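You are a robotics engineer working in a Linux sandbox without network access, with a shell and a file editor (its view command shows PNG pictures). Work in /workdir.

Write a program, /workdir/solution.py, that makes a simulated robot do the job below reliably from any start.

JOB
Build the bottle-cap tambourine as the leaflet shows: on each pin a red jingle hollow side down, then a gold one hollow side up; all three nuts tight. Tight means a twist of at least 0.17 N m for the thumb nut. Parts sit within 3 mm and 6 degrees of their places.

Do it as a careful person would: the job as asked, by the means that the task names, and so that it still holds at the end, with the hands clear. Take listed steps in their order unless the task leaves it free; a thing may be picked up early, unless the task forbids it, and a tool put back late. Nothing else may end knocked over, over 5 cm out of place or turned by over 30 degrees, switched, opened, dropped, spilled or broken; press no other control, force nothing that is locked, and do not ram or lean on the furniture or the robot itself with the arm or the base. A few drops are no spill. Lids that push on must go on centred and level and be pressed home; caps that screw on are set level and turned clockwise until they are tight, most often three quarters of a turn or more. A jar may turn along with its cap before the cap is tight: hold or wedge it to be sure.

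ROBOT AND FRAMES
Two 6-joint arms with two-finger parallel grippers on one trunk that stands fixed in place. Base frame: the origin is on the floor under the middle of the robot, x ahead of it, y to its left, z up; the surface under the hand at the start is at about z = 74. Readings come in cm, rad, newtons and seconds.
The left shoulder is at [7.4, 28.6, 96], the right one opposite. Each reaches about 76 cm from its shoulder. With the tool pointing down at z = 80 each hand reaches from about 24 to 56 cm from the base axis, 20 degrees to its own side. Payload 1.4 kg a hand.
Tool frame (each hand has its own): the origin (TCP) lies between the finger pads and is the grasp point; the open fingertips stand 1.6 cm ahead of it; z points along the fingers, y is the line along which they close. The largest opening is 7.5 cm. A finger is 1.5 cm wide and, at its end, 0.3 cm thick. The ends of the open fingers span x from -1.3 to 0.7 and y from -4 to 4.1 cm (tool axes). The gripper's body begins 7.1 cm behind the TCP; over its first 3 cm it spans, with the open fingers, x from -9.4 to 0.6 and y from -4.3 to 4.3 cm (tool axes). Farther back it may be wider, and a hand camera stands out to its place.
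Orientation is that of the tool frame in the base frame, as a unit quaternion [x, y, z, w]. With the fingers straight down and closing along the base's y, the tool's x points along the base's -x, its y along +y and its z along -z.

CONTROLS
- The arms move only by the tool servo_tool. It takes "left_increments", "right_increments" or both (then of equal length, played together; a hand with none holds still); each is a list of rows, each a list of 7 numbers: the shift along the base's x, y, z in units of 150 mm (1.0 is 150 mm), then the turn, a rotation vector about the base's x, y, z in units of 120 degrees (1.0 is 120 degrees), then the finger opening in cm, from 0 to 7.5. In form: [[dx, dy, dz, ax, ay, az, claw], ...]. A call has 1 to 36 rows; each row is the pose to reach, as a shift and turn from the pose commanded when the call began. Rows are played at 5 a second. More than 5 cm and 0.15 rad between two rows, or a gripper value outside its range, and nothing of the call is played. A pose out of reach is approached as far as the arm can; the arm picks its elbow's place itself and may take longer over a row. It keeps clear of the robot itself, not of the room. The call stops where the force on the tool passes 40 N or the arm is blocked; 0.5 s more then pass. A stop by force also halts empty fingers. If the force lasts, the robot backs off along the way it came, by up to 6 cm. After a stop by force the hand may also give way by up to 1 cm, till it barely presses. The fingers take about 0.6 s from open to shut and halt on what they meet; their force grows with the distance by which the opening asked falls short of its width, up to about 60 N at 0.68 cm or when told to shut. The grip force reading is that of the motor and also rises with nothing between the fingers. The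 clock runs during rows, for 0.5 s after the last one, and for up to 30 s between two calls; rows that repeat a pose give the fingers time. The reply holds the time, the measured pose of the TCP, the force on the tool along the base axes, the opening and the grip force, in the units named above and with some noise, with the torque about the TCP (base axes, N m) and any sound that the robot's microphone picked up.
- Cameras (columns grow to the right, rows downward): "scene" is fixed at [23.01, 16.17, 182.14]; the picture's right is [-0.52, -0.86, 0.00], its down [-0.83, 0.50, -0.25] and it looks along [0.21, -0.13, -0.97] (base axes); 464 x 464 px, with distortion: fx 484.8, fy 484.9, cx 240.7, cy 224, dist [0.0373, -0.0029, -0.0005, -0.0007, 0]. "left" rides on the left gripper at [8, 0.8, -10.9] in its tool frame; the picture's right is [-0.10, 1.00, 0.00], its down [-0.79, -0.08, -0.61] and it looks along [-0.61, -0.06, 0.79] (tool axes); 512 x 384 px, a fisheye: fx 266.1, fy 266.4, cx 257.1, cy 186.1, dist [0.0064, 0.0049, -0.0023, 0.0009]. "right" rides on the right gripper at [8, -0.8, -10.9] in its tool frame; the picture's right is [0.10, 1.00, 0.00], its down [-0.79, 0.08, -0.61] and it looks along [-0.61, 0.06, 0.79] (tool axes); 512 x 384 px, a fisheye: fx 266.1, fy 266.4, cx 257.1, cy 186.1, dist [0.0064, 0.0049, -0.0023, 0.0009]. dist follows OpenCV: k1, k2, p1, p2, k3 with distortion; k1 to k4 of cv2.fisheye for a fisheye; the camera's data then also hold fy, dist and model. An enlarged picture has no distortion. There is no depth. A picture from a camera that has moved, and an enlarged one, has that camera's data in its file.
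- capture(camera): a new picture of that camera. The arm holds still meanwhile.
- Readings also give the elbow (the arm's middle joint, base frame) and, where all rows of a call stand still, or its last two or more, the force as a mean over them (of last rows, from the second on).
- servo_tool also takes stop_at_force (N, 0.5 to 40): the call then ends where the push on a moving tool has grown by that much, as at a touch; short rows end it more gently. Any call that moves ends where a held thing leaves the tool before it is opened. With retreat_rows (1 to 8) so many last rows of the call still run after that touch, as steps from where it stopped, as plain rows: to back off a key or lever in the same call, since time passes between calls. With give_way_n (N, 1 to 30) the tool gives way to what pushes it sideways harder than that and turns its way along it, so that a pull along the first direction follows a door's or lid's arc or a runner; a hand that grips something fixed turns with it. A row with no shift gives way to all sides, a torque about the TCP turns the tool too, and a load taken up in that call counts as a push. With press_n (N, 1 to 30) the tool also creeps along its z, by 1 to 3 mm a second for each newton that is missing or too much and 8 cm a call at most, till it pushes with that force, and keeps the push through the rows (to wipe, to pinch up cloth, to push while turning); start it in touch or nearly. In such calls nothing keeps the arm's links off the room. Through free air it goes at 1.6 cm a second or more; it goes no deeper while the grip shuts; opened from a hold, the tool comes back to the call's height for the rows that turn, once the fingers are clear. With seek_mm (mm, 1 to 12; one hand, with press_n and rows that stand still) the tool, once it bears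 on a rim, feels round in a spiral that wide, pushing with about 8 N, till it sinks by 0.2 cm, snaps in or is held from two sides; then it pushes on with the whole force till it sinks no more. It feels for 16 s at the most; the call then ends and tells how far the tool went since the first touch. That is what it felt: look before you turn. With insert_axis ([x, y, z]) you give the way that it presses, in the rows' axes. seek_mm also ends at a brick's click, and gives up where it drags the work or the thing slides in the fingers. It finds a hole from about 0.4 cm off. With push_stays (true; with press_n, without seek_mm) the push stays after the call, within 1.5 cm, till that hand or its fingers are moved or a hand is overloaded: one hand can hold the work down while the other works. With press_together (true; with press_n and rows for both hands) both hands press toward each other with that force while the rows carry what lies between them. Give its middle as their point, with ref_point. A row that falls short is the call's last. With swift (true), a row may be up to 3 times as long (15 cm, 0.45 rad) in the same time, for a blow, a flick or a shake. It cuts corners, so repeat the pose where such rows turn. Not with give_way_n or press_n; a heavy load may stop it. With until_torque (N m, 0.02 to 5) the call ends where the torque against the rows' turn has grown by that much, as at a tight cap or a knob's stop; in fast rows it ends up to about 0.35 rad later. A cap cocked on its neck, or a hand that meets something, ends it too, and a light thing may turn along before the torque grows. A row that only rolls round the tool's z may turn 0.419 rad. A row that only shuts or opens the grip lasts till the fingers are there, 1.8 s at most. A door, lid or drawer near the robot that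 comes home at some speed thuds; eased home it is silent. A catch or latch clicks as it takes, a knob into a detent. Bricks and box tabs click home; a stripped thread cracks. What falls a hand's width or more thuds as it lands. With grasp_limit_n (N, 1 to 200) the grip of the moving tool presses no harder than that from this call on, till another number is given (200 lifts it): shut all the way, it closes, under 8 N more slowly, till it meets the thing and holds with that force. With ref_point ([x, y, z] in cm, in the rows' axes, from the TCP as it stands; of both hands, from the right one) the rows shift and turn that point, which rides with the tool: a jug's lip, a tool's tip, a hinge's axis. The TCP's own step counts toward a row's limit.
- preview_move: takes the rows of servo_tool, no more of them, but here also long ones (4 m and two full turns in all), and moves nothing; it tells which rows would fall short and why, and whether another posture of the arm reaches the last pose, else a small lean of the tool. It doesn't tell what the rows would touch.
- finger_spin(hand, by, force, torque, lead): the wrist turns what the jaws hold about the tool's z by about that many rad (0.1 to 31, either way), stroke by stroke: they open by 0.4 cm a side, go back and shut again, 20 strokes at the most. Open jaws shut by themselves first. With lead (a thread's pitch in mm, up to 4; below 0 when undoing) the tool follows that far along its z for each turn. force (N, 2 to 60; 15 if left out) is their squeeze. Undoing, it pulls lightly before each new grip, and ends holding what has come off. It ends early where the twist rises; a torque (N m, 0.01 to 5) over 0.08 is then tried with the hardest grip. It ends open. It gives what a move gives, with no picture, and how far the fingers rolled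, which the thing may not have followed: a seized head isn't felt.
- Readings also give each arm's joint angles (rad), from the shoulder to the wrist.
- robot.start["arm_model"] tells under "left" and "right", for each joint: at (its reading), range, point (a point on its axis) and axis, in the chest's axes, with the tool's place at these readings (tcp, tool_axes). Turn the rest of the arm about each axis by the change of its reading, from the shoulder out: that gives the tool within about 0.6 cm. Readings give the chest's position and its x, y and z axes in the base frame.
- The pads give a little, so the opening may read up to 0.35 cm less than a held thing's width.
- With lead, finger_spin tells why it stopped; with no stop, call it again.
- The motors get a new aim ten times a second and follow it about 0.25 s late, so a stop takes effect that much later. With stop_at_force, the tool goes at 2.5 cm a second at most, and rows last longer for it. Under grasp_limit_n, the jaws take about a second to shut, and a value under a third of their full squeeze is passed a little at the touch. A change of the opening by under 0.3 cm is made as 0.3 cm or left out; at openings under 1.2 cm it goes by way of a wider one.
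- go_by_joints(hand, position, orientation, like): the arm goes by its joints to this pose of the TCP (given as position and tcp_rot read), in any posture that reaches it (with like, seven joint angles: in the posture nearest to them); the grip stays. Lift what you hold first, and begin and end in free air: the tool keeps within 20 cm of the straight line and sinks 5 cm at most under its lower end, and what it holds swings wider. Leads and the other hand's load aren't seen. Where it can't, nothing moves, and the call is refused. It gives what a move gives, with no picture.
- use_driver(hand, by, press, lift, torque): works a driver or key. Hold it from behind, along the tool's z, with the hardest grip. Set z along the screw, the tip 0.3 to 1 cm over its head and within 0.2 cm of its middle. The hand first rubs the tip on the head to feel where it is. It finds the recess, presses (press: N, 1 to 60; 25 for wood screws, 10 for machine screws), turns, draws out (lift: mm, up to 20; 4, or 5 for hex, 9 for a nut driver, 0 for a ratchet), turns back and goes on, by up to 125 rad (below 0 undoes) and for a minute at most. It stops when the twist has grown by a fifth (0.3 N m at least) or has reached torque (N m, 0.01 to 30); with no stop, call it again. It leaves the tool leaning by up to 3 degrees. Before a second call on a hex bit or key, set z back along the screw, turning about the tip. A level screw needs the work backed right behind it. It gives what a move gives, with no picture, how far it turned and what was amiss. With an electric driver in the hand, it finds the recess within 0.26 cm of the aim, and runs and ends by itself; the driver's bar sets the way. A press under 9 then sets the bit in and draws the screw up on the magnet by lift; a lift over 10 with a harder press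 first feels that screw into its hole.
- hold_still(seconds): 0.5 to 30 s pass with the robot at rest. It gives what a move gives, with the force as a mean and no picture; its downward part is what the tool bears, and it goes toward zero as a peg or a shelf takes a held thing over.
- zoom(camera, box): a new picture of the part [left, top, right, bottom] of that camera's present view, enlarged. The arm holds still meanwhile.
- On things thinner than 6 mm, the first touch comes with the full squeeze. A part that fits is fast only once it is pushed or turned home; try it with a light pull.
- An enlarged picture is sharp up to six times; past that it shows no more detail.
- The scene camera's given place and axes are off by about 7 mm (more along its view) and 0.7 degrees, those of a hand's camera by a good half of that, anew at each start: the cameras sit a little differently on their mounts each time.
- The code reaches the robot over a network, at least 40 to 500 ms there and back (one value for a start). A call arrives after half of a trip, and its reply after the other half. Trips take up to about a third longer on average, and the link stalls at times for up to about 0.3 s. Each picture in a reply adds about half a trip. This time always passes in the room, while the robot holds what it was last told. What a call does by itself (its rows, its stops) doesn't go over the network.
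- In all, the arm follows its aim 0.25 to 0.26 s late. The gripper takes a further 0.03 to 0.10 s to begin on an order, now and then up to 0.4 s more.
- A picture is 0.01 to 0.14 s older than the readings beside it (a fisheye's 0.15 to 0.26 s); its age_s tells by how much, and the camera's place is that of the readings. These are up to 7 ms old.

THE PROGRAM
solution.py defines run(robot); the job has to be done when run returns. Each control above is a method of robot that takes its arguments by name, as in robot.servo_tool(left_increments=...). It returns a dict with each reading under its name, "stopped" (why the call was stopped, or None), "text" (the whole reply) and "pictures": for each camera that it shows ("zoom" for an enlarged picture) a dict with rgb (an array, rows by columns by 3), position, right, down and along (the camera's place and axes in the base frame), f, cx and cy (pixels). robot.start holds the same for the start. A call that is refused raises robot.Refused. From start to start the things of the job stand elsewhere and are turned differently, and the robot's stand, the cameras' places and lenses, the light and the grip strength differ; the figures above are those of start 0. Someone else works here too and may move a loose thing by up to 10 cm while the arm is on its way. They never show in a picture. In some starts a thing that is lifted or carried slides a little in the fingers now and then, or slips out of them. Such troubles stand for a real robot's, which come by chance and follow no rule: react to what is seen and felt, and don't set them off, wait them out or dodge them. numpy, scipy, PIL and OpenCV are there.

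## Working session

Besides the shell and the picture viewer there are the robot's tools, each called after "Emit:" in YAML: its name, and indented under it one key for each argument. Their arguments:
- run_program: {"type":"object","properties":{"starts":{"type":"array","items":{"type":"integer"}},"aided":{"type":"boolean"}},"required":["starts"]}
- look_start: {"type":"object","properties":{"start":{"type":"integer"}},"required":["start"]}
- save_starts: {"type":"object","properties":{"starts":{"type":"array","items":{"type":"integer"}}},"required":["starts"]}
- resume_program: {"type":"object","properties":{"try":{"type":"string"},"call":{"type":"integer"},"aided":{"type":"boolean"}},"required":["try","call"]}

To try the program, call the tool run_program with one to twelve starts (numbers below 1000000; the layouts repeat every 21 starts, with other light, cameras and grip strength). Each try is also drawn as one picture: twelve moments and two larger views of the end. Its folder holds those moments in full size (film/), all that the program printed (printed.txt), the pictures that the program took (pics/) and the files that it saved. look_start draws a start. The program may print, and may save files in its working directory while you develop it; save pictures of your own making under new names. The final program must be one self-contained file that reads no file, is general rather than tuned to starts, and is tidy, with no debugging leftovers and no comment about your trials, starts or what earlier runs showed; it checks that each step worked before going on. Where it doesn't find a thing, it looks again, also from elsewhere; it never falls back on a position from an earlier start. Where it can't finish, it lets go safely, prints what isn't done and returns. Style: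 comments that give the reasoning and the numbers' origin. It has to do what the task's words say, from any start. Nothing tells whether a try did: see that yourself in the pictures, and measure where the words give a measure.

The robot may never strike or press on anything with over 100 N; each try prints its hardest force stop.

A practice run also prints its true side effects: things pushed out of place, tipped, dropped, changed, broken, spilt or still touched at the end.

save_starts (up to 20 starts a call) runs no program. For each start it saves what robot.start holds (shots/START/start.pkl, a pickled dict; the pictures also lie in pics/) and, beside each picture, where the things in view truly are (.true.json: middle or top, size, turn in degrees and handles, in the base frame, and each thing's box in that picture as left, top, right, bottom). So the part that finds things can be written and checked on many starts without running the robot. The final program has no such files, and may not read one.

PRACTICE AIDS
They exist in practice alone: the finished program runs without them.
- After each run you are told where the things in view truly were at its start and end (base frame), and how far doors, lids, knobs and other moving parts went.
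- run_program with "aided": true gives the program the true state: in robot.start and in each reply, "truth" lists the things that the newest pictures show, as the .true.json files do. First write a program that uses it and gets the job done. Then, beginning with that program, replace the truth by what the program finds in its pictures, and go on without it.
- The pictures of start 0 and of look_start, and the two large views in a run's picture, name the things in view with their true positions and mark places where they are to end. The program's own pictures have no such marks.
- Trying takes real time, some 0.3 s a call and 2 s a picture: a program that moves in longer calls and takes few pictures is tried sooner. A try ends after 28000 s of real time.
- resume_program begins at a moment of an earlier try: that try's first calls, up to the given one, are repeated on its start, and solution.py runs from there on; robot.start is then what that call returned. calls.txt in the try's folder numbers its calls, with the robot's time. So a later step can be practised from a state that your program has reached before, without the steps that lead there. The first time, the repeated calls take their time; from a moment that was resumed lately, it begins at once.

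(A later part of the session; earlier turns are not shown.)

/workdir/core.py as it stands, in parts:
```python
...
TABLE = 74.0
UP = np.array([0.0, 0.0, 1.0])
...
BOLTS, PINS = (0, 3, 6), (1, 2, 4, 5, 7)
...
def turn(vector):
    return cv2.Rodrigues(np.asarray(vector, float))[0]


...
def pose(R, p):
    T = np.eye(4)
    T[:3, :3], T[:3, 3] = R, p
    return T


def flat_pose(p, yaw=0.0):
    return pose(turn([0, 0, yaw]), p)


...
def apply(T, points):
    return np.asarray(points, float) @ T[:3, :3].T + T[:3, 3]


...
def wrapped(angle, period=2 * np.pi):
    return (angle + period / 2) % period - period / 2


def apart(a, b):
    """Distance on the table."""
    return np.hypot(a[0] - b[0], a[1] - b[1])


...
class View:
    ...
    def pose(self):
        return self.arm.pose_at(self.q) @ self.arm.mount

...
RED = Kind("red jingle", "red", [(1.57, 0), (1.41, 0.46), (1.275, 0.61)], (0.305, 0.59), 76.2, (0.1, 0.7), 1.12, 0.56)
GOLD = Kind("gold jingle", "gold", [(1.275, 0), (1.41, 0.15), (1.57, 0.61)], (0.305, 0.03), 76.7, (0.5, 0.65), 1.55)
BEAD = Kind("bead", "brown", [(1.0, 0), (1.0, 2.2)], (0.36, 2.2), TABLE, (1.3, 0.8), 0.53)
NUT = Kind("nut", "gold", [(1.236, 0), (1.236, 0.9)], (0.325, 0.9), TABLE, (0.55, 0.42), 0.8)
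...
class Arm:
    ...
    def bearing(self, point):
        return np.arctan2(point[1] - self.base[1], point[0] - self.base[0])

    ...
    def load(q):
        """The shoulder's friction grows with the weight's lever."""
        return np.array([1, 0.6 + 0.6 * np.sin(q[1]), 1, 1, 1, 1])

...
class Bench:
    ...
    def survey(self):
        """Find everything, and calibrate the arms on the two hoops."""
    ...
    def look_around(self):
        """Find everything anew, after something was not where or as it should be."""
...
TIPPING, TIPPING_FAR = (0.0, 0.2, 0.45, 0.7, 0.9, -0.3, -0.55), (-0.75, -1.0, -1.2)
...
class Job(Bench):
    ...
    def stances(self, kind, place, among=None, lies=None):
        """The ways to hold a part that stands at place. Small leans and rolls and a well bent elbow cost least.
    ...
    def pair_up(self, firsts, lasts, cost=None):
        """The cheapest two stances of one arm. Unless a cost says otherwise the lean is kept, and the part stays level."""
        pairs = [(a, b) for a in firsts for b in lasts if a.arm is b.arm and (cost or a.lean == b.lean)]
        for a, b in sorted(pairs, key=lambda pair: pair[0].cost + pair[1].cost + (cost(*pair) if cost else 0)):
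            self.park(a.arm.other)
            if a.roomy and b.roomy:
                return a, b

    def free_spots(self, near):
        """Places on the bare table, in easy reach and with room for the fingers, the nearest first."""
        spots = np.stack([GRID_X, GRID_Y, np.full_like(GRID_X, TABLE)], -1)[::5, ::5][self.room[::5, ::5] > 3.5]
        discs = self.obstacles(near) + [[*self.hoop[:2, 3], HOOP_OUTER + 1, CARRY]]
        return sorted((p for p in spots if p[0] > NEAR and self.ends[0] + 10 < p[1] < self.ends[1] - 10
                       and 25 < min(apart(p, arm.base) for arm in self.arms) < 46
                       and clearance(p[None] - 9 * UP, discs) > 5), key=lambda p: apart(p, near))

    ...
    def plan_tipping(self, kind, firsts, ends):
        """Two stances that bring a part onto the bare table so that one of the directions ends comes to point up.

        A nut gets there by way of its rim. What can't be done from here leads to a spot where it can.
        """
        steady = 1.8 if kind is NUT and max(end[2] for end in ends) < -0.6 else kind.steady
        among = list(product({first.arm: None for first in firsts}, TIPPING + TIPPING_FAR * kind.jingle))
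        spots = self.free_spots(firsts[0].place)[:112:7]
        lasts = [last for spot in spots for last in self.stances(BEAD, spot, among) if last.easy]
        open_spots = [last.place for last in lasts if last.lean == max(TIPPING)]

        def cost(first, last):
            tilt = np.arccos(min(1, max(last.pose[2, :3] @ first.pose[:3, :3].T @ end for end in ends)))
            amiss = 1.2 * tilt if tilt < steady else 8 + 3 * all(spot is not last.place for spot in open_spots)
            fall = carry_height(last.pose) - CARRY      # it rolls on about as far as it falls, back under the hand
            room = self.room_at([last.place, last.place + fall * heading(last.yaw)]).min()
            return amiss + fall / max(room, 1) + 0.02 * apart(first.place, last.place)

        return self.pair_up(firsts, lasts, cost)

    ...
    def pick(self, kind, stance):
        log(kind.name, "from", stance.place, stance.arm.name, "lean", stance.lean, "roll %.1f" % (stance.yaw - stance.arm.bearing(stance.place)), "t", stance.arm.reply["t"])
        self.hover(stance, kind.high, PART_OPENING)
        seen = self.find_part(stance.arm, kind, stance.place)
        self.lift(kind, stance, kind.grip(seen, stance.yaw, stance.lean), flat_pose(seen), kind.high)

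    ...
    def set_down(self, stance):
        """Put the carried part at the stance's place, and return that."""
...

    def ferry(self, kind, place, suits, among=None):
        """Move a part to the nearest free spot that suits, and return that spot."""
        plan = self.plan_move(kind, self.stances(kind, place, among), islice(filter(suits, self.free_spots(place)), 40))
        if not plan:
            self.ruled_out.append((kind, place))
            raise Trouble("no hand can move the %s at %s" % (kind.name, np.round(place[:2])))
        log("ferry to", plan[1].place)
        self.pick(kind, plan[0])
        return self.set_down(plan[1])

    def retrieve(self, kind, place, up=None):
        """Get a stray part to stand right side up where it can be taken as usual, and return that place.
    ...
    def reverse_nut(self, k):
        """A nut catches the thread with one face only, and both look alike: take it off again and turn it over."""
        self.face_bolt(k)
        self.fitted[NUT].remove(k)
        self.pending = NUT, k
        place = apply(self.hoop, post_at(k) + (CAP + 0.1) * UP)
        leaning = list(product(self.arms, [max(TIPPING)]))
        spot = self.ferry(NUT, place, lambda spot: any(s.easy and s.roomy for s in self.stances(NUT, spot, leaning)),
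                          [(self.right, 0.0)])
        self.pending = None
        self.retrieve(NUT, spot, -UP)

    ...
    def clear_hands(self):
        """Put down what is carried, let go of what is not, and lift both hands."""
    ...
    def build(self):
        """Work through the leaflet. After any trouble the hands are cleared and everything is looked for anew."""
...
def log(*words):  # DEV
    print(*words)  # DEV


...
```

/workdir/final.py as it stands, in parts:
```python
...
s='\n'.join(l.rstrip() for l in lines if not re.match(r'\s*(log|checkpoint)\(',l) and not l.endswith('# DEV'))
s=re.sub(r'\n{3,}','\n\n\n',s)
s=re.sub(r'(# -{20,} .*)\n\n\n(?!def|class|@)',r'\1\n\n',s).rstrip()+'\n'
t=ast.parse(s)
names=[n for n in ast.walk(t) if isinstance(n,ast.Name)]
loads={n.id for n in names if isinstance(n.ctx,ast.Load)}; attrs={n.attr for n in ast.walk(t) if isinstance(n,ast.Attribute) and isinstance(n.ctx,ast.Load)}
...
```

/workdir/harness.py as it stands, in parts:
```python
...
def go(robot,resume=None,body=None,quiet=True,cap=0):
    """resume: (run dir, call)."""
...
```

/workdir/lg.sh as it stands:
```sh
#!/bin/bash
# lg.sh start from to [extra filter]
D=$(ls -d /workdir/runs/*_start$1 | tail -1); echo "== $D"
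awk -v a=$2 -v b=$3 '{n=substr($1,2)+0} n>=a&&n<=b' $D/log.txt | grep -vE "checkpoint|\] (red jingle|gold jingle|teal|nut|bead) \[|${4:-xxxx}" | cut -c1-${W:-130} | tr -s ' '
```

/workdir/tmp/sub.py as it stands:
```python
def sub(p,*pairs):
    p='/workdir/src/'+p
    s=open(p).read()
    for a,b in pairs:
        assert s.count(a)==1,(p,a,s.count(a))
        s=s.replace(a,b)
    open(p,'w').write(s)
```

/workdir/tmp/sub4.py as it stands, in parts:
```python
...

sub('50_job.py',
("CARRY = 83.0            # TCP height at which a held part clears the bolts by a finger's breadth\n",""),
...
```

```bash
cd /workdir; cat lg2.sh; for s in 207 208 209 210; do echo "== $s"; grep -v "hoop \[\|  red jingle\|  gold jingle\|teal \[\|grip off\|aimed\|miss \[" runs/036_start$s/log.txt | cut -c1-190; done
```

```text
#!/bin/bash
W=${W:-150} ./lg.sh $1 ${2:-0} ${3:-9999} "held \[|hoop \[|miss \[|aimed|grip off|\] +(red jingle|gold jingle|bead|nut|teal) \[|misfits|to post| down |work place|slide"
== 207
[42] misfits [2.  2.3 1.6 2.1 2.9 2.7 3.9 3.4 2.1 2.  0.5 0.8 0.5 1.4 1.3 1.7 2.2 1.3 0.9 1.  1.2 0.5 0.6]
[42]     bead [[58.1, 42.9, 74.0], [47.4, 27.9, 74.0], [38.3, -13.3, 74.0]]
[42]     nut [[68.1, -13.1, 74.0], [49.5, -16.3, 74.0], [42.9, -18.3, 74.0]]
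[42] TEST nut flip
[42] ferry to [ 50.  -17.5  74. ]
[42] nut from [ 49.48 -16.33  74.  ] right lean 0.0 roll 0.0 t 90.1
[44]    found nut 1 [-0.04  0.14 -0.05] share 0.81
[47]    width 2.34 19.0
[61]    examined nut 4 voted [ 50.  -17.5  74.3] fit [ 49.95 -17.36  74.45] axis [-0. -0.  1.] share 0.54
[61] tip right lean -0.55 0.9 roll 1.5 0.0 cost 1.2 0.9 [ 50.  -17.5  74. ] t 141.3
[63]    again [-0.2  -0.04 -0.08] share 0.94
[66]    width 2.42 17.8
[80]    examined nut 4 voted [ 50.  -16.5  74.8] fit [ 50.06 -16.6   75.21] axis [0.95 0.3  0.  ] share 0.61
[80] tip right lean 0.0 0.9 roll 0.0 0.0 cost 0.2 0.9 [ 50.  -17.5  74. ] t 197.3
[82]    again [-0.03 -0.06 -0.15] share 0.90
[85]    width 2.26 20.2
[99]    examined nut 4 voted [ 50.  -17.5  74.3] fit [ 50.03 -17.31  74.47] axis [-0. -0.  1.] share 0.55
[99] FLIPPED at [ 50.03 -17.31  74.  ]
[99] TEST lay bead
[100] bead from [58.06 42.92 74.  ] left lean 0.9 roll 0.0 t 49.2
[102]    found bead 1 [-0.2  -0.05 -0.12] share 0.99
[105]    width 1.87 19.4
[111] LAID bead [42.5 35.  74. ]
[144]     bead [[38.4, -13.4, 74.0], [47.5, 27.9, 74.0], [42.2, 34.4, 74.0]]
[144]     nut [[50.0, -17.6, 74.0], [68.2, -13.1, 74.0], [42.9, -18.3, 74.0]]
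[144] TEST fit bead
[145] bead from [ 38.37 -13.38  74.  ] left lean 0.5 roll 0.0 t 300.4
[147]    found bead 1 [-0.12  0.02  0.28] share 0.99
[150]    width 1.82 18.5
[151]    to post 0 roll -0.0
[153]    held [-0.07 -0.03 -0.02] [-0.04  0.48  0.02] share 0.79
[157]    down [-0.19  0.1  -1.19] [-6.3, 2.9, -0.4]
[161]    found bead 1 [0.02 0.07 0.06] share 0.89
== 208
[42] misfits [4.5 2.5 1.3 1.3 3.3 3.1 3.5 4.8 4.2 1.9 1.3 0.9 2.  1.9 2.5 2.6 2.6 2.  1.2 1.4 1.6 1.2]
[42]     bead [[44.5, 20.9, 74.0], [29.1, 19.5, 74.0], [35.4, 42.5, 74.0]]
[42]     nut [[38.9, -22.5, 74.0], [38.6, -35.9, 74.0], [67.8, -31.6, 74.0]]
[42] TEST nut flip
[42] ferry to [ 37.5 -22.5  74. ]
[42] nut from [ 38.9  -22.49  74.  ] right lean 0.0 roll 0.0 t 89.4
[44]    found nut 1 [ 0.15  0.08 -0.03] share 0.83
[47]    width 2.36 17.7
[63]    examined nut 4 voted [ 37.  -22.5  74.8] fit [ 37.26 -22.43  74.52] axis [0. 0. 1.] share 0.57
[63] tip right lean 0.9 -0.55 roll 0.5 0.0 cost 1.1 0.6 [ 30.  -17.5  74. ] t 136.8
[65]    again [-0.17 -0.1  -0.05] share 0.84
[69]    width 2.39 17.9
[83]    examined nut 3 voted [ 30.5 -17.5  74.8] fit [ 30.04 -17.67  75.23] axis [ 0.88  0.47 -0.  ] share 0.66
[85] tip right lean 0.0 0.0 roll 0.0 0.0 cost 0.2 0.2 [ 30.  -17.5  74. ] t 202.3
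[87]    again [-0.1  -0.05 -0.06] share 0.90
[91]    width 2.24 18.2
[105]    examined nut 3 voted [ 30.  -17.5  75.8] fit [ 29.9  -17.52  75.22] axis [0.88 0.48 0.01] share 0.70
[107] tip right lean 0.2 0.2 roll 0.0 0.0 cost 0.2 0.2 [ 30.  -17.5  74. ] t 250.4
[109]    again [-0.1  -0.04 -0.03] share 0.87
[112]    width 2.24 18.3
[126]    examined nut 3 voted [ 29.5 -17.5  75.3] fit [ 29.62 -17.61  75.24] axis [ 0.88  0.47 -0.  ] share 0.73
[126] tip right lean -0.3 -0.3 roll 0.0 0.0 cost 0.3 0.3 [ 30.  -17.5  74. ] t 297.7
[128]    again [-0.14 -0.14 -0.09] share 0.50
[131]    width 2.28 17.8
[145]    examined nut 3 voted [ 30.  -17.5  75.3] fit [ 29.96 -17.41  75.3 ] axis [-0.88 -0.47 -0.  ] share 0.72
[147] tip right lean 0.0 0.0 roll 0.0 0.0 cost 0.4 0.4 [ 30.  -17.5  74. ] t 346.7
[149]    again [-0.08 -0.08 -0.11] share 0.90
[152]    width 2.24 18.3
[166]    examined nut 3 voted [ 29.5 -17.5  75.8] fit [ 29.84 -17.45  75.24] axis [0.89 0.46 0.  ] share 0.80
[168] tip right lean 0.2 0.2 roll -0.0 0.0 cost 0.4 0.4 [ 30.  -17.5  74. ] t 395.7
[170]    again [-0.07 -0.09 -0.01] share 0.87
[173]    width 2.24 17.8
[179] TROUBLE no hand can set up the nut at [ 30. -18.]
[180] TEST lay bead
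[181] bead from [44.5  20.85 74.  ] left lean 0.9 roll 0.0 t 48.4
[183]    found bead 1 [-0.17  0.05 -0.05] share 0.84
[187]    width 1.86 18.2
[193] LAID bead [35.  27.5 74. ]
[226]     bead [[29.0, 19.5, 74.0], [35.3, 42.5, 74.0], [34.5, 27.8, 74.0]]
[226]     nut [[38.6, -36.0, 74.0], [67.8, -31.6, 74.0], [29.6, -17.3, 74.0]]
[226] TEST fit bead
[227] bead from [29.04 19.53 74.  ] right lean 0.4 roll 0.0 t 528.8
[229]    found bead 1 [ 0.02 -0.06  0.21] share 0.99
[233]    width 1.79 18.0
[234]    to post 0 roll 0.0
[236]    held [ 0.09 -0.07 -0.14] [ 0.08  0.05 -0.03] share 0.88
[241]    down [ 0.   -0.01 -0.82] [-0.8, -0.1, 0.1]
[245]    found bead 1 [-0.11  0.02 -0.02] share 0.90
== 209
[42] misfits [3.2 2.3 1.6 0.9 3.4 2.6 3.5 4.8 4.2 4.  2.2 3.  4.  5.8 5.5 3.9 2.2 0.9 1.5 1.6 0.9]
[42]     bead [[33.4, 10.8, 74.0], [28.8, 44.5, 74.0], [30.7, 54.5, 74.0]]
[42]     nut [[28.6, -3.7, 74.0], [29.4, 12.1, 74.0], [30.8, -30.7, 74.0]]
[42] TEST nut flip
[46] ferry to [30.  17.5 74. ]
[46] nut from [29.42 12.11 74.  ] left lean 0.0 roll 0.0 t 52.1
[48]    found nut 1 [ 0.03 -0.05  0.12] share 0.84
[51]    width 2.26 19.6
[65]    examined nut 3 voted [29.5 17.5 74.3] fit [29.68 17.73 74.54] axis [ 0.06 -0.01  1.  ] share 0.55
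[66] tip left lean 0.9 -0.55 roll -1.0 0.5 cost 1.3 0.8 [30.  17.5 74. ] t 153.2
[69]    again [-0.03  0.19 -0.19] share 0.88
[73]    width 2.33 18.9
[87]    examined nut 3 voted [30.  17.5 74.8] fit [29.97 17.47 75.19] axis [ 1.    0.01 -0.01] share 0.56
[97] tip left lean 0.0 0.0 roll 0.5 0.0 cost 0.4 0.2 [30.  17.5 74. ] t 246.4
[99]    again [-0.11  0.06 -0.01] share 0.90
[102]    width 2.26 19.0
[116]    examined nut 3 voted [30.  17.5 75.3] fit [29.87 17.72 75.39] axis [-0.88  0.47 -0.01] share 0.61
[118] tip left lean 0.2 0.2 roll -0.0 0.0 cost 0.2 0.2 [30.  17.5 74. ] t 289.6
[120]    again [-0.08 -0.02 -0.11] share 0.87
[123]    width 2.26 19.6
[137]    examined nut 3 voted [29.5 18.  75.8] fit [29.76 17.66 75.16] axis [ 0.89 -0.46 -0.  ] share 0.68
[137] tip left lean -0.3 -0.3 roll -0.0 0.0 cost 0.3 0.3 [30.  17.5 74. ] t 341.5
[139]    again [-0.18  0.09  0.03] share 0.90
[142]    width 2.26 18.1
[156]    examined nut 3 voted [30.  17.5 75.3] fit [30.09 17.53 75.24] axis [ 0.88 -0.47  0.01] share 0.62
[158] tip left lean 0.0 0.0 roll -0.0 0.0 cost 0.4 0.4 [30.  17.5 74. ] t 392.4
[160]    again [-0.11 -0.03 -0.03] share 0.90
[163]    width 2.26 18.5
[177]    examined nut 3 voted [30.  17.5 75.3] fit [29.91 17.53 75.19] axis [ 0.89 -0.46  0.  ] share 0.66
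[179] tip left lean 0.2 0.2 roll 0.0 0.0 cost 0.4 0.4 [30.  17.5 74. ] t 443.5
[181]    again [-0.13 -0.02  0.01] share 0.90
[184]    width 2.26 19.4
[190] TROUBLE no hand can set up the nut at [30. 18.]
[191] TEST lay bead
[191] bead from [30.68 54.51 74.  ] left lean 0.9 roll 0.5 t 480.2
[193]    found bead 1 [-0.07 -0.38  0.11] share 1.00
[197]    width 1.89 18.1
[203] LAID bead [30. 55. 74.]
[236]     bead [[33.4, 10.8, 74.0], [28.8, 44.5, 74.0], [29.3, 55.0, 74.0]]
[236]     nut [[28.7, -3.7, 74.0], [30.8, -30.7, 74.0], [29.8, 17.3, 74.0]]
[236] TEST fit bead
[237] bead from [33.45 10.85 74.  ] left lean 0.1 roll 0.0 t 540.7
[239]    found bead 1 [0.02 0.03 0.18] share 1.00
[242]    width 1.85 19.8
[243]    to post 0 roll 0.0
[245]    held [ 0.07 -0.04 -0.07] [-0.04  0.08  0.  ] share 0.91
[249]    down [-0.02  0.03 -1.07] [0.0, -0.2, 0.4]
[253]    found bead 1 [-0.03 -0.09  0.  ] share 0.83
== 210
[42] misfits [2.  2.1 1.2 0.9 2.1 1.8 2.6 2.3 2.3 1.8 1.4 2.4 2.7 3.8 5.  6.3 7.  5.1 1.5 1.  1.1 0.9]
[42]     bead [[37.8, 18.5, 74.0], [33.6, 28.6, 74.0], [29.6, 42.9, 74.0]]
[42]     nut [[58.2, -29.5, 74.0], [30.6, -14.1, 74.0], [33.6, -28.0, 74.0]]
[42] TEST nut flip
[45] ferry to [ 30. -15.  74.]
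[45] nut from [ 30.63 -14.11  74.  ] right lean 0.0 roll 0.0 t 88.5
[47]    found nut 1 [ 0.07 -0.03  0.15] share 0.82
[50]    width 2.34 17.8
[64]    examined nut 3 voted [ 29.5 -14.5  74.8] fit [ 29.66 -14.75  74.75] axis [-0.03  0.09  1.  ] share 0.39
[64] tip right lean 0.9 -0.55 roll 1.0 0.0 cost 1.3 0.6 [ 30. -15.  74.] t 135.6
[67]    again [-0.09 -0.19 -0.22] share 0.90
[71]    width 2.26 17.9
[85]    examined nut 3 voted [ 30.  -15.   75.3] fit [ 29.97 -14.89  75.44] axis [0.61 0.37 0.7 ] share 0.36
[86] tip right lean 0.45 -0.55 roll -0.0 0.0 cost 0.5 0.6 [ 30. -15.  74.] t 203.6
[88]    again [-0.11 -0.08 -0.13] share 0.12
[91]    width 2.26 17.9
[105]    examined nut 3 voted [ 30.  -15.   74.8] fit [ 30.18 -14.81  74.64] axis [-0.    0.07  1.  ] share 0.40
[105] FLIPPED at [ 30.18 -14.81  74.  ]
[105] TEST lay bead
[107] bead from [37.76 18.48 74.  ] left lean 0.9 roll 0.5 t 47.8
[109]    found bead 0 [ 0. -0.  0.] share 0.00
[109] TROUBLE no bead stands at [38. 18.]
[143]     bead [[33.7, 28.7, 74.0], [29.6, 42.8, 74.0], [37.7, 26.6, 74.0]]
[143]     nut [[58.3, -29.6, 74.0], [30.0, -14.9, 74.0], [33.6, -28.0, 74.0]]
[143] TEST fit bead
[144] ferry to [37.5 20.  74. ]
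[144] bead from [37.66 26.56 74.  ] left lean 0.0 roll 0.0 t 302.5
[146]    found bead 1 [-0.02 -0.13  0.13] share 0.86
[149]    width 1.9 18.0
[156] bead from [37.5 20.  74. ] right lean 0.5 roll 0.0 t 357.8
[158]    found bead 1 [-0.47 -0.26  0.34] share 1.00
[161]    width 1.81 17.9
[162]    to post 0 roll 0.0
[164]    held [-0.01  0.03 -0.16] [-0.09  0.21  0.05] share 0.88
[181]    down [-0.01  0.08 -0.85] [3.7, 1.4, 0.6]
[185]    found bead 1 [ 0.02  0.12 -0.04] share 0.84
```

```bash
cd /workdir/tmp && cat > e.py <<'EOF'
from sub import sub
sub('50_job.py',
('''        open_spots = [last.place for last in lasts if last.lean == max(TIPPING)]
''','''        tippable = {(*last.place, last.yaw) for last in lasts if last.lean == max(TIPPING)}
'''),
('''            amiss = 1.2 * tilt if tilt < steady else 8 + 3 * all(spot is not last.place for spot in open_spots)
''','''            amiss = 1.2 * tilt if tilt < steady else 8
            if tilt >= kind.steady:     # there is more to do, which goes best 37 cm from the shoulder or more
                amiss += 3 * ((*last.place, last.yaw) not in tippable) + 0.15 * max(0, 37 - apart(last.place, last.arm.base))
'''),
('''        leaning = list(product(self.arms, [max(TIPPING)]))
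        spot = self.ferry(NUT, place, lambda spot: any(s.easy and s.roomy for s in self.stances(NUT, spot, leaning)),
                          [(self.right, 0.0)])
''','''        spot = self.ferry(NUT, place, among=[(self.right, 0.0)])
'''),
('''    def ferry(self, kind, place, suits, among=None):
''','''    def ferry(self, kind, place, suits=None, among=None):
'''))
EOF
python3 e.py && cd .. && ./build.sh && python3 final.py && cat > tmp/t.py <<'EOF'
import sys; sys.path.insert(0,'/workdir')
import harness, core, numpy as np, glob, time
from core import *
for d in ('030_start120','030_start121','030_start122','030_start124','030_start129','030_start117','030_start118','030_start130'):
    ck=sorted(glob.glob('/workdir/runs/%s/ck_*.pkl'%d),key=lambda s:len(s))
    ck=[c for c in ck if 'start.pkl' not in c]
    if not ck: continue
    job=harness.load(ck[0],None)
    if job.hoop is None: continue
    job.park=lambda a:None
    for a in job.arms: a.has_room=lambda *p:True
    job.tried=[]
    spots=job.free_spots(job.hoop[:3,3])
    p=[s for s in spots if s[1]<0][0]
    print(d,len(spots),p)
    lies=flat_pose(p); up=-UP
    for step in range(4):
        t=time.time()
        axis=lies[:3,2]; ends=[axis*np.sign(axis@up)]
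        if ends[0][2]>0.97: print('   done'); break
        place=apply(lies,NUT.middle)-NUT.middle; place[2]=TABLE
        firsts=job.stances(NUT,place,product(job.arms,TIPPING),lies)
        plan=firsts and job.plan_tipping(NUT,firsts,ends)
        if not plan: print('   no plan'); break
        a,b=plan; R=b.pose[:3,:3]@a.pose[:3,:3].T; up=R@ends[0]
        print('  ',a.arm.name,a.lean,b.lean,'roll %.1f %.1f'%(wrapped(a.yaw-a.arm.bearing(place)),b.yaw-b.arm.bearing(b.place)),b.place,'%.0f'%apart(b.place,b.arm.base),'tilt %.2f'%np.arccos(up[2]),'%.1fs'%(time.time()-t))
        if abs(up[2])>np.cos(1.2): up=np.sign(up[2])*UP; lies=flat_pose(b.place)
        else:
            up=up*[1,1,0]; up/=np.linalg.norm(up); Rr=turn(np.cross(UP,up)*np.pi/2); lies=pose(Rr,b.place+NUT.radius*UP-Rr@NUT.middle)
EOF
./py tmp/t.py
```

```text
undefined set()
unused set()
unused attrs set()
2043 lines; longest 125 over 125: 0
030_start120 111 [ 50. -20.  74.]Traceback (most recent call last):
  File "/workdir/tmp/t.py", line 23, in <module>
    plan=firsts and job.plan_tipping(NUT,firsts,ends)
                    ~~~~~~~~~~~~~~~~^^^^^^^^^^^^^^^^^
  File "/workdir/core.py", line 1534, in plan_tipping
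    return self.pair_up(firsts, lasts, cost)
           ~~~~~~~~~~~~^^^^^^^^^^^^^^^^^^^^^
  File "/workdir/core.py", line 1495, in pair_up
    self.park(a.arm.other)
              ^^^^^^^^^^^
AttributeError: 'Arm' object has no attribute 'other'
```

```bash
cd /workdir && sed -i 's/    job.tried=\[\]/    job.tried=[]; job.left.other,job.right.other=job.right,job.left/' tmp/t.py && ./py tmp/t.py
```

```text
030_start120 111 [ 50. -20.  74.]
   right 0.9 -0.55 roll 0.0 -1.5 [ 50. -20.  74.] 45 tilt 1.69 22.9s
   right 0.9 0.0 roll -1.5 0.0 [ 50. -20.  74.] 45 tilt 0.67 20.0s
   done
030_start121 68 [ 40.  -22.5  74. ]
   right 0.9 -0.55 roll 0.5 -1.0 [ 40.  -22.5  74. ] 35 tilt 1.69 14.6s
   right 0.9 -0.3 roll -1.0 0.0 [ 40.  -22.5  74. ] 35 tilt 0.37 12.6s
   done
030_start122 71 [ 35.  -22.5  74. ]
   right -0.55 0.9 roll 1.0 0.0 [30. 15. 74.] 51 tilt 1.69 14.8s
   left -0.55 0.45 roll 1.6 0.0 [30. 15. 74.] 28 tilt 0.57 12.7s
   done
030_start124 87 [ 30. -10.  74.]
   right -0.55 0.9 roll 0.5 0.0 [30.   7.5 74. ] 45 tilt 1.69 20.9s
   right 0.0 0.9 roll 0.0 0.0 [30.   7.5 74. ] 45 tilt 0.67 18.5s
   done
030_start129 57 [ 32.5 -10.   74. ]
   right -0.55 0.9 roll 1.0 0.0 [32.5  5.  74. ] 44 tilt 1.69 14.6s
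   right 0.0 0.9 roll 0.0 0.0 [32.5  5.  74. ] 44 tilt 0.67 12.3s
   done
030_start117 100 [ 40. -20.  74.]
   right -0.55 0.9 roll -1.0 0.0 [ 45.  -32.5  74. ] 39 tilt 1.69 21.9s
   right -0.3 0.9 roll 0.0 0.0 [ 45.  -32.5  74. ] 39 tilt 0.37 10.0s
   done
030_start118 86 [ 35. -10.  74.]
   right 0.9 -0.55 roll 0.5 -1.0 [ 35. -10.  74.] 35 tilt 1.69 21.4s
   right 0.9 -0.3 roll -1.0 0.0 [ 35. -10.  74.] 35 tilt 0.37 18.0s
   done
030_start130 99 [42.5 -5.  74. ]
   right -0.55 0.9 roll 1.5 0.0 [42.5 -5.  74. ] 44 tilt 1.69 22.3s
   right 0.0 0.9 roll 0.0 0.0 [42.5 -5.  74. ] 44 tilt 0.67 19.6s
   done
```

```bash
cd /workdir && cat > solution.py <<'EOF'
import sys; sys.path.insert(0,'/workdir')
import harness, core, drops, numpy as np, traceback
from core import *
def guarded(job,what,f):
    core.log('TEST',what)
    try: return f()
    except Trouble as t:
        core.log('TROUBLE',t); print('Trouble',what,str(t)[:70]); job.clear_hands(); job.look_around()
def lay(job,kind):
    for p in sorted(job.loose[kind],key=lambda p:-min(apart(p,a.base) for a in job.arms)):
        firsts=job.stances(kind,p,list(product(job.arms,[0.9,0.7])))
        lasts=[b for s in job.free_spots(p)[:60:6] for b in job.stances(kind,s,list(product(job.arms,[-0.55]))) if b.easy]
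        plan=job.pair_up(firsts,lasts,lambda a,b:-5*a.lean)
        if plan: break
    else: core.log('no plan'); return
    job.pick(kind,plan[0]); q=job.set_down(plan[1])
    core.log('LAID',kind.name,q)
def body(job):
    job.survey()
    def flip():
        p=min(job.loose[NUT],key=lambda p:apart(p,job.hoop[:3,3]))
        core.log('FLIPPED at',job.retrieve(NUT,p,-UP))
    guarded(job,'nut flip',flip)
    guarded(job,'lay bead',lambda:lay(job,BEAD))
    job.tried=[]; job.ruled_out=[]
    job.fitted[RED]=list(PINS); job.fitted[GOLD]=list(PINS)
    job.rods0=job.rods
    job.build()
def run(robot):
    harness.go(robot,body=body,cap=40)
EOF
sed -i '/job.rods0/d' solution.py
```

```text
(no output)
```

```bash
cd /workdir && sed -i '/job.fitted\[RED\]/d; s/cap=40/cap=50/' solution.py && tail -12 solution.py
```

```text
    core.log('LAID',kind.name,q)
def body(job):
    job.survey()
    def flip():
        p=min(job.loose[NUT],key=lambda p:apart(p,job.hoop[:3,3]))
        core.log('FLIPPED at',job.retrieve(NUT,p,-UP))
    guarded(job,'nut flip',flip)
    guarded(job,'lay bead',lambda:lay(job,BEAD))
    job.tried=[]; job.ruled_out=[]
    job.build()
def run(robot):
    harness.go(robot,body=body,cap=50)
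```

Emit:
run_program:
  starts: [208,209,210,211]

```text
start 208: the program ran to its end; ended at 1666 s after 733 calls; force stops 0; side effects: none; picture: runs/037_start208/film.png
truly, at the start (base frame, cm): pinned hoop middle [51.5, 3.1, 76.6], turned -66.0 degrees; teal hoop middle [50.8, 37.3, 75.9], turned -74.0 degrees; red jingle middle [47.8, -17.5, 76.5], turned -87.0 degrees; gold jingle middle [53.4, -17.2, 77.0], turned -87.0 degrees; red jingle middle [48.1, -22.7, 76.5], turned -64.0 degrees; gold jingle middle [53.7, -22.4, 77.0], turned -64.0 degrees; red jingle middle [48.4, -27.9, 76.5], turned -41.0 degrees; gold jingle middle [54.0, -27.6, 77.0], turned -41.0 degrees; red jingle middle [48.7, -33.1, 76.5], turned -18.0 degrees; gold jingle middle [54.2, -32.8, 77.0], turned -18.0 degrees; red jingle middle [48.9, -38.2, 76.5], turned 5.0 degrees; gold jingle middle [54.5, -37.9, 77.0], turned 5.0 degrees; spacer bead middle [44.3, 21.5, 75.1], turned 157.0 degrees; spacer bead middle [34.9, 42.8, 75.1], turned 137.0 degrees; spacer bead middle [29.0, 20.0, 75.1], turned -7.0 degrees; thumb nut middle [68.3, -30.4, 74.4], turned 30.0 degrees
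truly, at the end (base frame, cm): pinned hoop middle [44.9, -2.7, 76.6], turned -76.0 degrees; teal hoop middle [44.9, -2.7, 77.5], turned -122.0 degrees; red jingle middle [47.1, -10.7, 75.2], turned -89.0 degrees; gold jingle middle [47.0, -10.7, 75.9], turned -90.0 degrees; red jingle middle [52.1, -6.9, 75.2], turned -60.0 degrees; gold jingle middle [52.1, -6.9, 75.9], turned -58.0 degrees; red jingle middle [49.2, 4.5, 75.2], turned -16.0 degrees; gold jingle middle [49.0, 4.4, 75.9], turned -16.0 degrees; red jingle middle [37.0, -4.7, 75.2], turned 40.0 degrees; gold jingle middle [37.0, -4.7, 75.9], turned 38.0 degrees; spacer bead middle [37.8, 1.4, 76.0], turned 98.0 degrees; spacer bead middle [52.9, -0.7, 76.0], turned 68.0 degrees; thumb nut middle [68.3, -30.4, 74.4], turned 30.0 degrees; thumb nut middle [40.6, -9.8, 78.4], turned 81.0 degrees; thumb nut middle [39.2, -35.1, 74.4], turned 67.0 degrees; hoop rest middle [50.8, 37.3, 74.7], turned -84.0 degrees
Trouble: no bead stands at [35. 28.]
Trouble: no bead lies at [71. -6.]
Trouble: no bead lies at [52. -6.]
Trouble: no hand can look at the bead at [76. -3.]
Trouble: The truth value of an array with more than one element is ambiguous. Use a.any() or a.all()
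Trouble: The truth value of an array with more than one element is ambiguous. Use a.any() or a.all()
Trouble: The truth value of an array with more than one element is ambiguous. Use a.any() or a.all()
cap

start 209: the program ran to its end; ended at 1442 s after 592 calls; force stops 0; side effects: tamb upper is still touched; tamb nut is still touched; picture: runs/037_start209/film.png
truly, at the start (base frame, cm): pinned hoop middle [47.0, 5.5, 76.6], turned -85.0 degrees; teal hoop middle [47.1, 33.9, 75.9], turned -103.0 degrees; red jingle middle [52.3, -11.4, 76.5], turned -86.0 degrees; gold jingle middle [57.9, -10.9, 77.0], turned -86.0 degrees; red jingle middle [52.7, -16.5, 76.5], turned -63.0 degrees; gold jingle middle [58.3, -16.1, 77.0], turned -63.0 degrees; red jingle middle [53.1, -21.7, 76.5], turned -40.0 degrees; gold jingle middle [58.7, -21.3, 77.0], turned -40.0 degrees; red jingle middle [53.5, -26.9, 76.5], turned -17.0 degrees; gold jingle middle [59.1, -26.5, 77.0], turned -17.0 degrees; red jingle middle [53.9, -32.1, 76.5], turned 6.0 degrees; gold jingle middle [59.5, -31.7, 77.0], turned 6.0 degrees; spacer bead middle [33.5, 10.5, 75.1], turned 175.0 degrees; spacer bead middle [31.2, 53.8, 75.1], turned -74.0 degrees; spacer bead middle [29.2, 43.9, 75.1], turned 24.0 degrees; thumb nut middle [30.4, -30.8, 74.4], turned 147.0 degrees
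truly, at the end (base frame, cm): pinned hoop middle [40.4, -2.2, 76.6], turned -90.0 degrees; teal hoop middle [40.3, -2.3, 77.5], turned -135.0 degrees; red jingle middle [40.4, -10.6, 75.2], turned -82.0 degrees; gold jingle middle [40.3, -10.6, 75.9], turned -83.0 degrees; red jingle middle [46.2, -8.1, 75.2], turned -56.0 degrees; gold jingle middle [46.3, -8.1, 75.9], turned -54.0 degrees; red jingle middle [46.4, 3.7, 75.2], turned -71.0 degrees; gold jingle middle [46.3, 3.7, 75.9], turned -12.0 degrees; red jingle middle [40.5, 6.2, 75.2], turned 24.0 degrees; gold jingle middle [40.5, 6.1, 75.9], turned 23.0 degrees; red jingle middle [32.2, -2.1, 75.2], turned 47.0 degrees; gold jingle middle [32.2, -2.1, 75.9], turned 49.0 degrees; spacer bead middle [34.6, -8.1, 76.0], turned 145.0 degrees; spacer bead middle [48.7, -2.4, 76.0], turned -76.0 degrees; thumb nut middle [30.4, -30.8, 74.4], turned 147.0 degrees; thumb nut middle [29.3, -10.9, 74.4], turned -119.0 degrees
Trouble: no bead stands at [32. 22.]
cap

start 210: the program ran to its end; ended at 1654 s after 746 calls; force stops 0; side effects: none; picture: runs/037_start210/film.png
truly, at the start (base frame, cm): pinned hoop middle [52.3, 3.3, 76.6], turned -12.0 degrees; teal hoop middle [54.9, 36.7, 75.9], turned -49.0 degrees; red jingle middle [45.5, -17.6, 76.5], turned -87.0 degrees; gold jingle middle [51.1, -17.3, 77.0], turned -87.0 degrees; red jingle middle [45.8, -22.8, 76.5], turned -64.0 degrees; gold jingle middle [51.4, -22.5, 77.0], turned -64.0 degrees; red jingle middle [46.1, -27.9, 76.5], turned -41.0 degrees; gold jingle middle [51.6, -27.7, 77.0], turned -41.0 degrees; red jingle middle [46.3, -33.1, 76.5], turned -18.0 degrees; gold jingle middle [51.9, -32.9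, 77.0], turned -18.0 degrees; red jingle middle [46.6, -38.3, 76.5], turned 5.0 degrees; gold jingle middle [52.2, -38.1, 77.0], turned 5.0 degrees; spacer bead middle [38.1, 19.0, 75.1], turned 92.0 degrees; spacer bead middle [33.8, 28.8, 75.1], turned -78.0 degrees; spacer bead middle [29.4, 42.8, 75.1], turned 142.0 degrees; thumb nut middle [59.9, -28.4, 74.4], turned -130.0 degrees
truly, at the end (base frame, cm): pinned hoop middle [45.0, -2.8, 76.6], turned 13.0 degrees; teal hoop middle [45.0, -2.8, 77.5], turned -76.0 degrees; red jingle middle [53.1, -0.9, 75.2], turned -53.0 degrees; gold jingle middle [53.2, -0.9, 75.9], turned -52.0 degrees; red jingle middle [36.9, -4.5, 75.2], turned 53.0 degrees; gold jingle middle [36.9, -4.5, 75.9], turned 50.0 degrees; spacer bead middle [40.6, -9.7, 76.0], turned 43.0 degrees; spacer bead middle [52.1, -7.2, 76.0], turned -127.0 degrees; spacer bead middle [43.2, 5.4, 76.0], turned 162.0 degrees; thumb nut middle [59.9, -28.4, 74.4], turned -130.0 degrees; thumb nut middle [35.1, -27.4, 74.4], turned -86.0 degrees; thumb nut middle [40.6, -9.8, 78.4], turned 99.0 degrees; peg board middle [48.8, -27.8, 75.6], turned -87.0 degrees; hoop rest middle [54.9, 36.7, 74.7], turned -59.0 degrees; leaflet middle [81.1, -5.4, 87.3], turned -96.0 degrees
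Trouble: no bead stands at [32. 35.]
Trouble: no hand can look at the bead at [ 72. -10.]
Trouble: no bead lies at [50.  0.]
Trouble: no bead lies at [52. -4.]
Trouble: no bead lies at [36. -2.]
Trouble: no bead lies at [ 42. -12.]
Trouble: no nut stands at [32.  0.]
cap

start 211: the program ran to its end; ended at 1618 s after 739 calls; force stops 0; side effects: tamb nut is still touched; picture: runs/037_start211/film.png
truly, at the start (base frame, cm): pinned hoop middle [49.0, -9.1, 76.6], turned 162.0 degrees; teal hoop middle [48.3, 18.7, 75.9], turned -93.0 degrees; red jingle middle [44.1, -32.4, 76.5], turned -69.0 degrees; gold jingle middle [49.3, -30.4, 77.0], turned -69.0 degrees; red jingle middle [46.0, -37.2, 76.5], turned -46.0 degrees; gold jingle middle [51.2, -35.2, 77.0], turned -46.0 degrees; red jingle middle [47.9, -42.1, 76.5], turned -23.0 degrees; gold jingle middle [53.1, -40.1, 77.0], turned -23.0 degrees; red jingle middle [49.7, -46.9, 76.5], turned 0.0 degrees; gold jingle middle [55.0, -44.9, 77.0], turned 0.0 degrees; red jingle middle [51.6, -51.8, 76.5], turned 23.0 degrees; gold jingle middle [56.8, -49.8, 77.0], turned 23.0 degrees; spacer bead middle [31.2, 0.9, 75.1], turned 96.0 degrees; spacer bead middle [26.9, 12.0, 75.1], turned 9.0 degrees; spacer bead middle [29.1, 20.1, 75.1], turned -130.0 degrees; thumb nut middle [25.4, -14.3, 74.4], turned 102.0 degrees
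truly, at the end (base frame, cm): pinned hoop middle [45.6, -6.9, 76.6], turned 144.0 degrees; teal hoop middle [45.5, -6.9, 77.5], turned -127.0 degrees; gold jingle middle [38.8, -2.0, 75.9], turned -45.0 degrees; red jingle middle [37.3, -8.2, 75.2], turned -24.0 degrees; gold jingle middle [37.4, -8.2, 75.9], turned -26.0 degrees; red jingle middle [46.7, -15.1, 75.2], turned -4.0 degrees; gold jingle middle [46.9, -15.1, 75.9], turned -10.0 degrees; red jingle middle [52.2, -11.7, 75.2], turned 28.0 degrees; gold jingle middle [52.2, -11.7, 75.9], turned 26.0 degrees; red jingle middle [50.5, -0.1, 75.2], turned 68.0 degrees; gold jingle middle [50.3, -0.1, 75.9], turned 66.0 degrees; spacer bead middle [53.7, -5.6, 76.0], turned 101.0 degrees; thumb nut middle [40.6, -13.6, 78.9], turned -168.0 degrees; thumb nut middle [25.2, -20.2, 74.4], turned -97.0 degrees; thumb nut middle [31.7, -33.8, 74.4], turned -71.0 degrees; peg board middle [50.4, -41.1, 75.6], turned -69.0 degrees
Trouble nut flip stopped in row 7 (right hand): the held thing left the tool; the comma
Trouble: no bead stands at [32. 32.]
Trouble: no hand can move the bead at [ 49. -13.]
Trouble: no bead lies at [ 67. -18.]
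Trouble: no bead lies at [52. -8.]
Trouble: no bead lies at [48.  2.]
Trouble: no nut lies at [32.  5.]
cap
```

```bash
cd /workdir; grep -n -A14 "Traceback" runs/037_start208/log.txt | head -24 | cut -c1-200; for s in 208; do echo "== $s"; grep -v "hoop \[\|  red jingle\|  gold jingle\|teal \[\|grip off\|aimed\|miss \[\|turns \|checkpoint\|to post\|held \[\| down \[\|red jingle\|gold jingle\|width\|^  \|^Trace\|^Value\|^$" runs/037_start$s/log.txt | cut -c1-170; done
```

```text
315:[637] TROUBLE ['a nut'] The truth value of an array with more than one element is ambiguous. Use a.any() or a.all() Traceback (most recent call last):
316-  File "/workdir/core.py", line 2064, in build
317-    self.steps_left()[0][1]()
318-    ~~~~~~~~~~~~~~~~~~~~~~~^^
319-  File "/workdir/core.py", line 1926, in reverse_nut
320-    spot = self.ferry(NUT, place, among=[(self.right, 0.0)])
321-  File "/workdir/core.py", line 1591, in ferry
322-    plan = self.plan_move(kind, self.stances(kind, place, among), islice(filter(suits, self.free_spots(place)), 40))
323-  File "/workdir/core.py", line 1509, in plan_move
324-    for spot in spots if firsts else []:
325-                ^^^^^^^^^^^^^^^^^^^^^^^
326-ValueError: The truth value of an array with more than one element is ambiguous. Use a.any() or a.all()
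327-
328-[637] checkpoint
329-[672] hoop [44.72 -3.48 74.9 ] -76
--
335:[672] TROUBLE ['a nut'] The truth value of an array with more than one element is ambiguous. Use a.any() or a.all() Traceback (most recent call last):
336-  File "/workdir/core.py", line 2064, in build
337-    self.steps_left()[0][1]()
338-    ~~~~~~~~~~~~~~~~~~~~~~~^^
339-  File "/workdir/core.py", line 1926, in reverse_nut
340-    spot = self.ferry(NUT, place, among=[(self.right, 0.0)])
341-  File "/workdir/core.py", line 1591, in ferry
342-    plan = self.plan_move(kind, self.stances(kind, place, among), islice(filter(suits, self.free_spots(place)), 40))
== 208
[42] misfits [3.3 2.2 1.3 1.9 3.4 3.2 4.  5.  4.2 1.7 1.6 0.6 2.5 2.3 2.7 2.7 2.6 2.1 1.3 1.5 1.4 1.6 1.7]
[42]     bead [[44.5, 20.9, 74.0], [29.1, 19.5, 74.0], [35.4, 42.4, 74.0]]
[42]     nut [[38.9, -22.6, 74.0], [38.6, -36.1, 74.0], [67.8, -31.5, 74.0]]
[42] TEST nut flip
[51]    examined nut 4 voted [ 39.  -22.5  74.3] fit [ 39.07 -22.38  74.6 ] axis [0. 0. 1.] share 0.72
[51] tip right lean -0.55 0.9 roll 1.0 0.0 cost 1.0 0.9 [37.5 -7.5 74. ] t 114.4
[53]    again [-0.18 -0.08 -0.15] share 1.00
[73]    examined nut 4 voted [38.  -6.5 74.8] fit [37.94 -6.78 75.27] axis [0.81 0.59 0.  ] share 0.65
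[73] tip right lean -0.3 0.9 roll 0.0 0.0 cost 0.3 0.9 [37.5 -7.5 74. ] t 189.7
[75]    again [-0.11 -0.14 -0.14] share 0.72
[94]    examined nut 4 voted [38.  -6.5 74.8] fit [38.19 -6.72 74.58] axis [0.01 0.01 1.  ] share 0.68
[94] FLIPPED at [38.19 -6.72 74.  ]
[94] TEST lay bead
[95] bead from [44.48 20.87 74.  ] left lean 0.9 roll 0.0 t 48.3
[97]    found bead 1 [-0.16  0.03 -0.05] share 0.85
[107] LAID bead [35.  27.5 74. ]
[107] work place [45.  -4.  74.9] 1
[108] ferry to [ 32.5 -12.5  74. ]
[108] nut from [38.19 -6.72 74.  ] right lean 0.0 roll 0.0 t 267.2
[110]    found nut 1 [-0.02 -0.05 -0.05] share 0.84
[120] slide [-6.34 -6.28] -0 left share 1.0 t 302.1
[317] bead from [29.06 19.53 74.  ] right lean 0.4 roll 0.0 t 762.2
[319]    found bead 1 [ 0.02 -0.02  0.24] share 0.98
[333]    found bead 1 [ 0.08  0.06 -0.03] share 0.88
[335] bead from [35.  27.5 74. ] left lean 0.4 roll 0.0 t 365.7
[337]    found bead 1 [-0.55  0.17 -0.08] share 0.17
[337] TROUBLE ['a bead'] no bead stands at [35. 28.] 
[371]     stray bead 71.0 -6.5 77.8 votes 5.5
[371]     bead [[35.3, 42.5, 74.0], [71.0, -6.5, 76.7]]
[371]     nut [[32.1, -12.6, 74.0], [38.6, -36.0, 74.0], [67.9, -31.6, 74.0]]
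[377]    examined bead 3 voted [74.  -8.5 75.8] fit [74.75 -8.01 75.29] axis [-0.66 -0.15  0.74] share 0.12
[377] TROUBLE ['a bead'] no bead lies at [71. -6.] 
[411]     stray bead 52.0 -5.5 74.8 votes 4.3
[411]     bead [[35.3, 42.5, 74.0], [52.0, -5.5, 73.7]]
[411]     nut [[32.1, -12.6, 74.0], [38.6, -36.0, 74.0], [67.8, -31.5, 74.0]]
[419]    examined bead 4 voted [51.  -6.5 74.8] fit [50.51 -7.38 76.12] axis [-0.44  0.    0.9 ] share 0.07
[419] TROUBLE ['a bead'] no bead lies at [52. -6.] 
[453]     stray bead 76.0 -3.0 74.8 votes 3.4
[453]     bead [[35.3, 42.3, 74.0], [76.0, -3.0, 73.7]]
[453]     nut [[32.2, -12.6, 74.0], [38.6, -36.0, 74.0], [67.8, -31.5, 74.0]]
[455] TROUBLE ['a bead'] no hand can look at the bead at [76. -3.] 
[489]     stray bead 34.5 27.5 75.3 votes 4.0
[489]     bead [[35.3, 42.5, 74.0], [34.5, 27.5, 74.2]]
[489]     nut [[32.1, -12.6, 74.0], [38.6, -36.0, 74.0], [67.9, -31.5, 74.0]]
[491] bead from [35.32 42.49 74.  ] left lean 0.5 roll 0.0 t 1091.8
[493]    found bead 1 [-0.03 -0.2   0.11] share 1.00
[510]    found bead 1 [ 0.11 -0.12 -0.05] share 0.90
[519]    examined bead 3 voted [34.5 28.  75.3] fit [34.72 27.79 74.98] axis [ 0.84 -0.54  0.  ] share 0.65
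[519] tip left lean -0.55 0.7 roll -0.5 0.0 cost 0.7 0.7 [37.5 20.  74. ] t 1199.0
[521]    again [-0.11 -0.02 -0.04] share 1.00
[540]    examined bead 4 voted [37.5 20.  75.3] fit [37.35 19.91 75.13] axis [0. 0. 1.] share 0.71
[540] bead from [37.35 19.91 74.  ] left lean 0.0 roll 0.0 t 1252.0
[542]    found bead 1 [-0.14 -0.01  0.08] share 0.87
[560]    found bead 1 [ 0.   -0.14 -0.05] share 0.82
[560] teal t 1300.8
[596] nut from [ 32.12 -12.6   74.  ] right lean 0.0 roll 0.0 t 1142.8
[598]    found nut 1 [ 0.02  0.05 -0.  ] share 0.81
[605]    bolt [0.09 0.07 0.  ] share 0.87
[607]    bolt [-0.02  0.11  0.  ] share 0.83
[608]    BLOCKED
[612]    bolt [-0.02  0.1   0.  ] share 0.83
[621]    bolt [-0.02  0.11  0.  ] share 0.83
[623]    bolt [-0.02  0.1   0.  ] share 0.83
[627]    found nut 1 [ 0.08  0.05 -0.56] share 0.72
[627] SLID DOWN
[627] slide [0. 0.] -15 right share 1.0 t 1445.5
[637] TROUBLE ['a nut'] The truth value of an array with more than one element is ambiguous. Use a.any() or a.all() Traceback (most recent call last):
[672]    is on after all nut 0
[672]     bead []
[672]     nut [[38.6, -36.0, 74.0], [67.8, -31.5, 74.0]]
[672] TROUBLE ['a nut'] The truth value of an array with more than one element is ambiguous. Use a.any() or a.all() Traceback (most recent call last):
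[706]    is on after all nut 0
[706]     bead []
[706]     nut [[38.6, -35.9, 74.0], [67.8, -31.5, 74.0]]
[706] TROUBLE ['a nut'] The truth value of an array with more than one element is ambiguous. Use a.any() or a.all() Traceback (most recent call last):
[733] CAP
```

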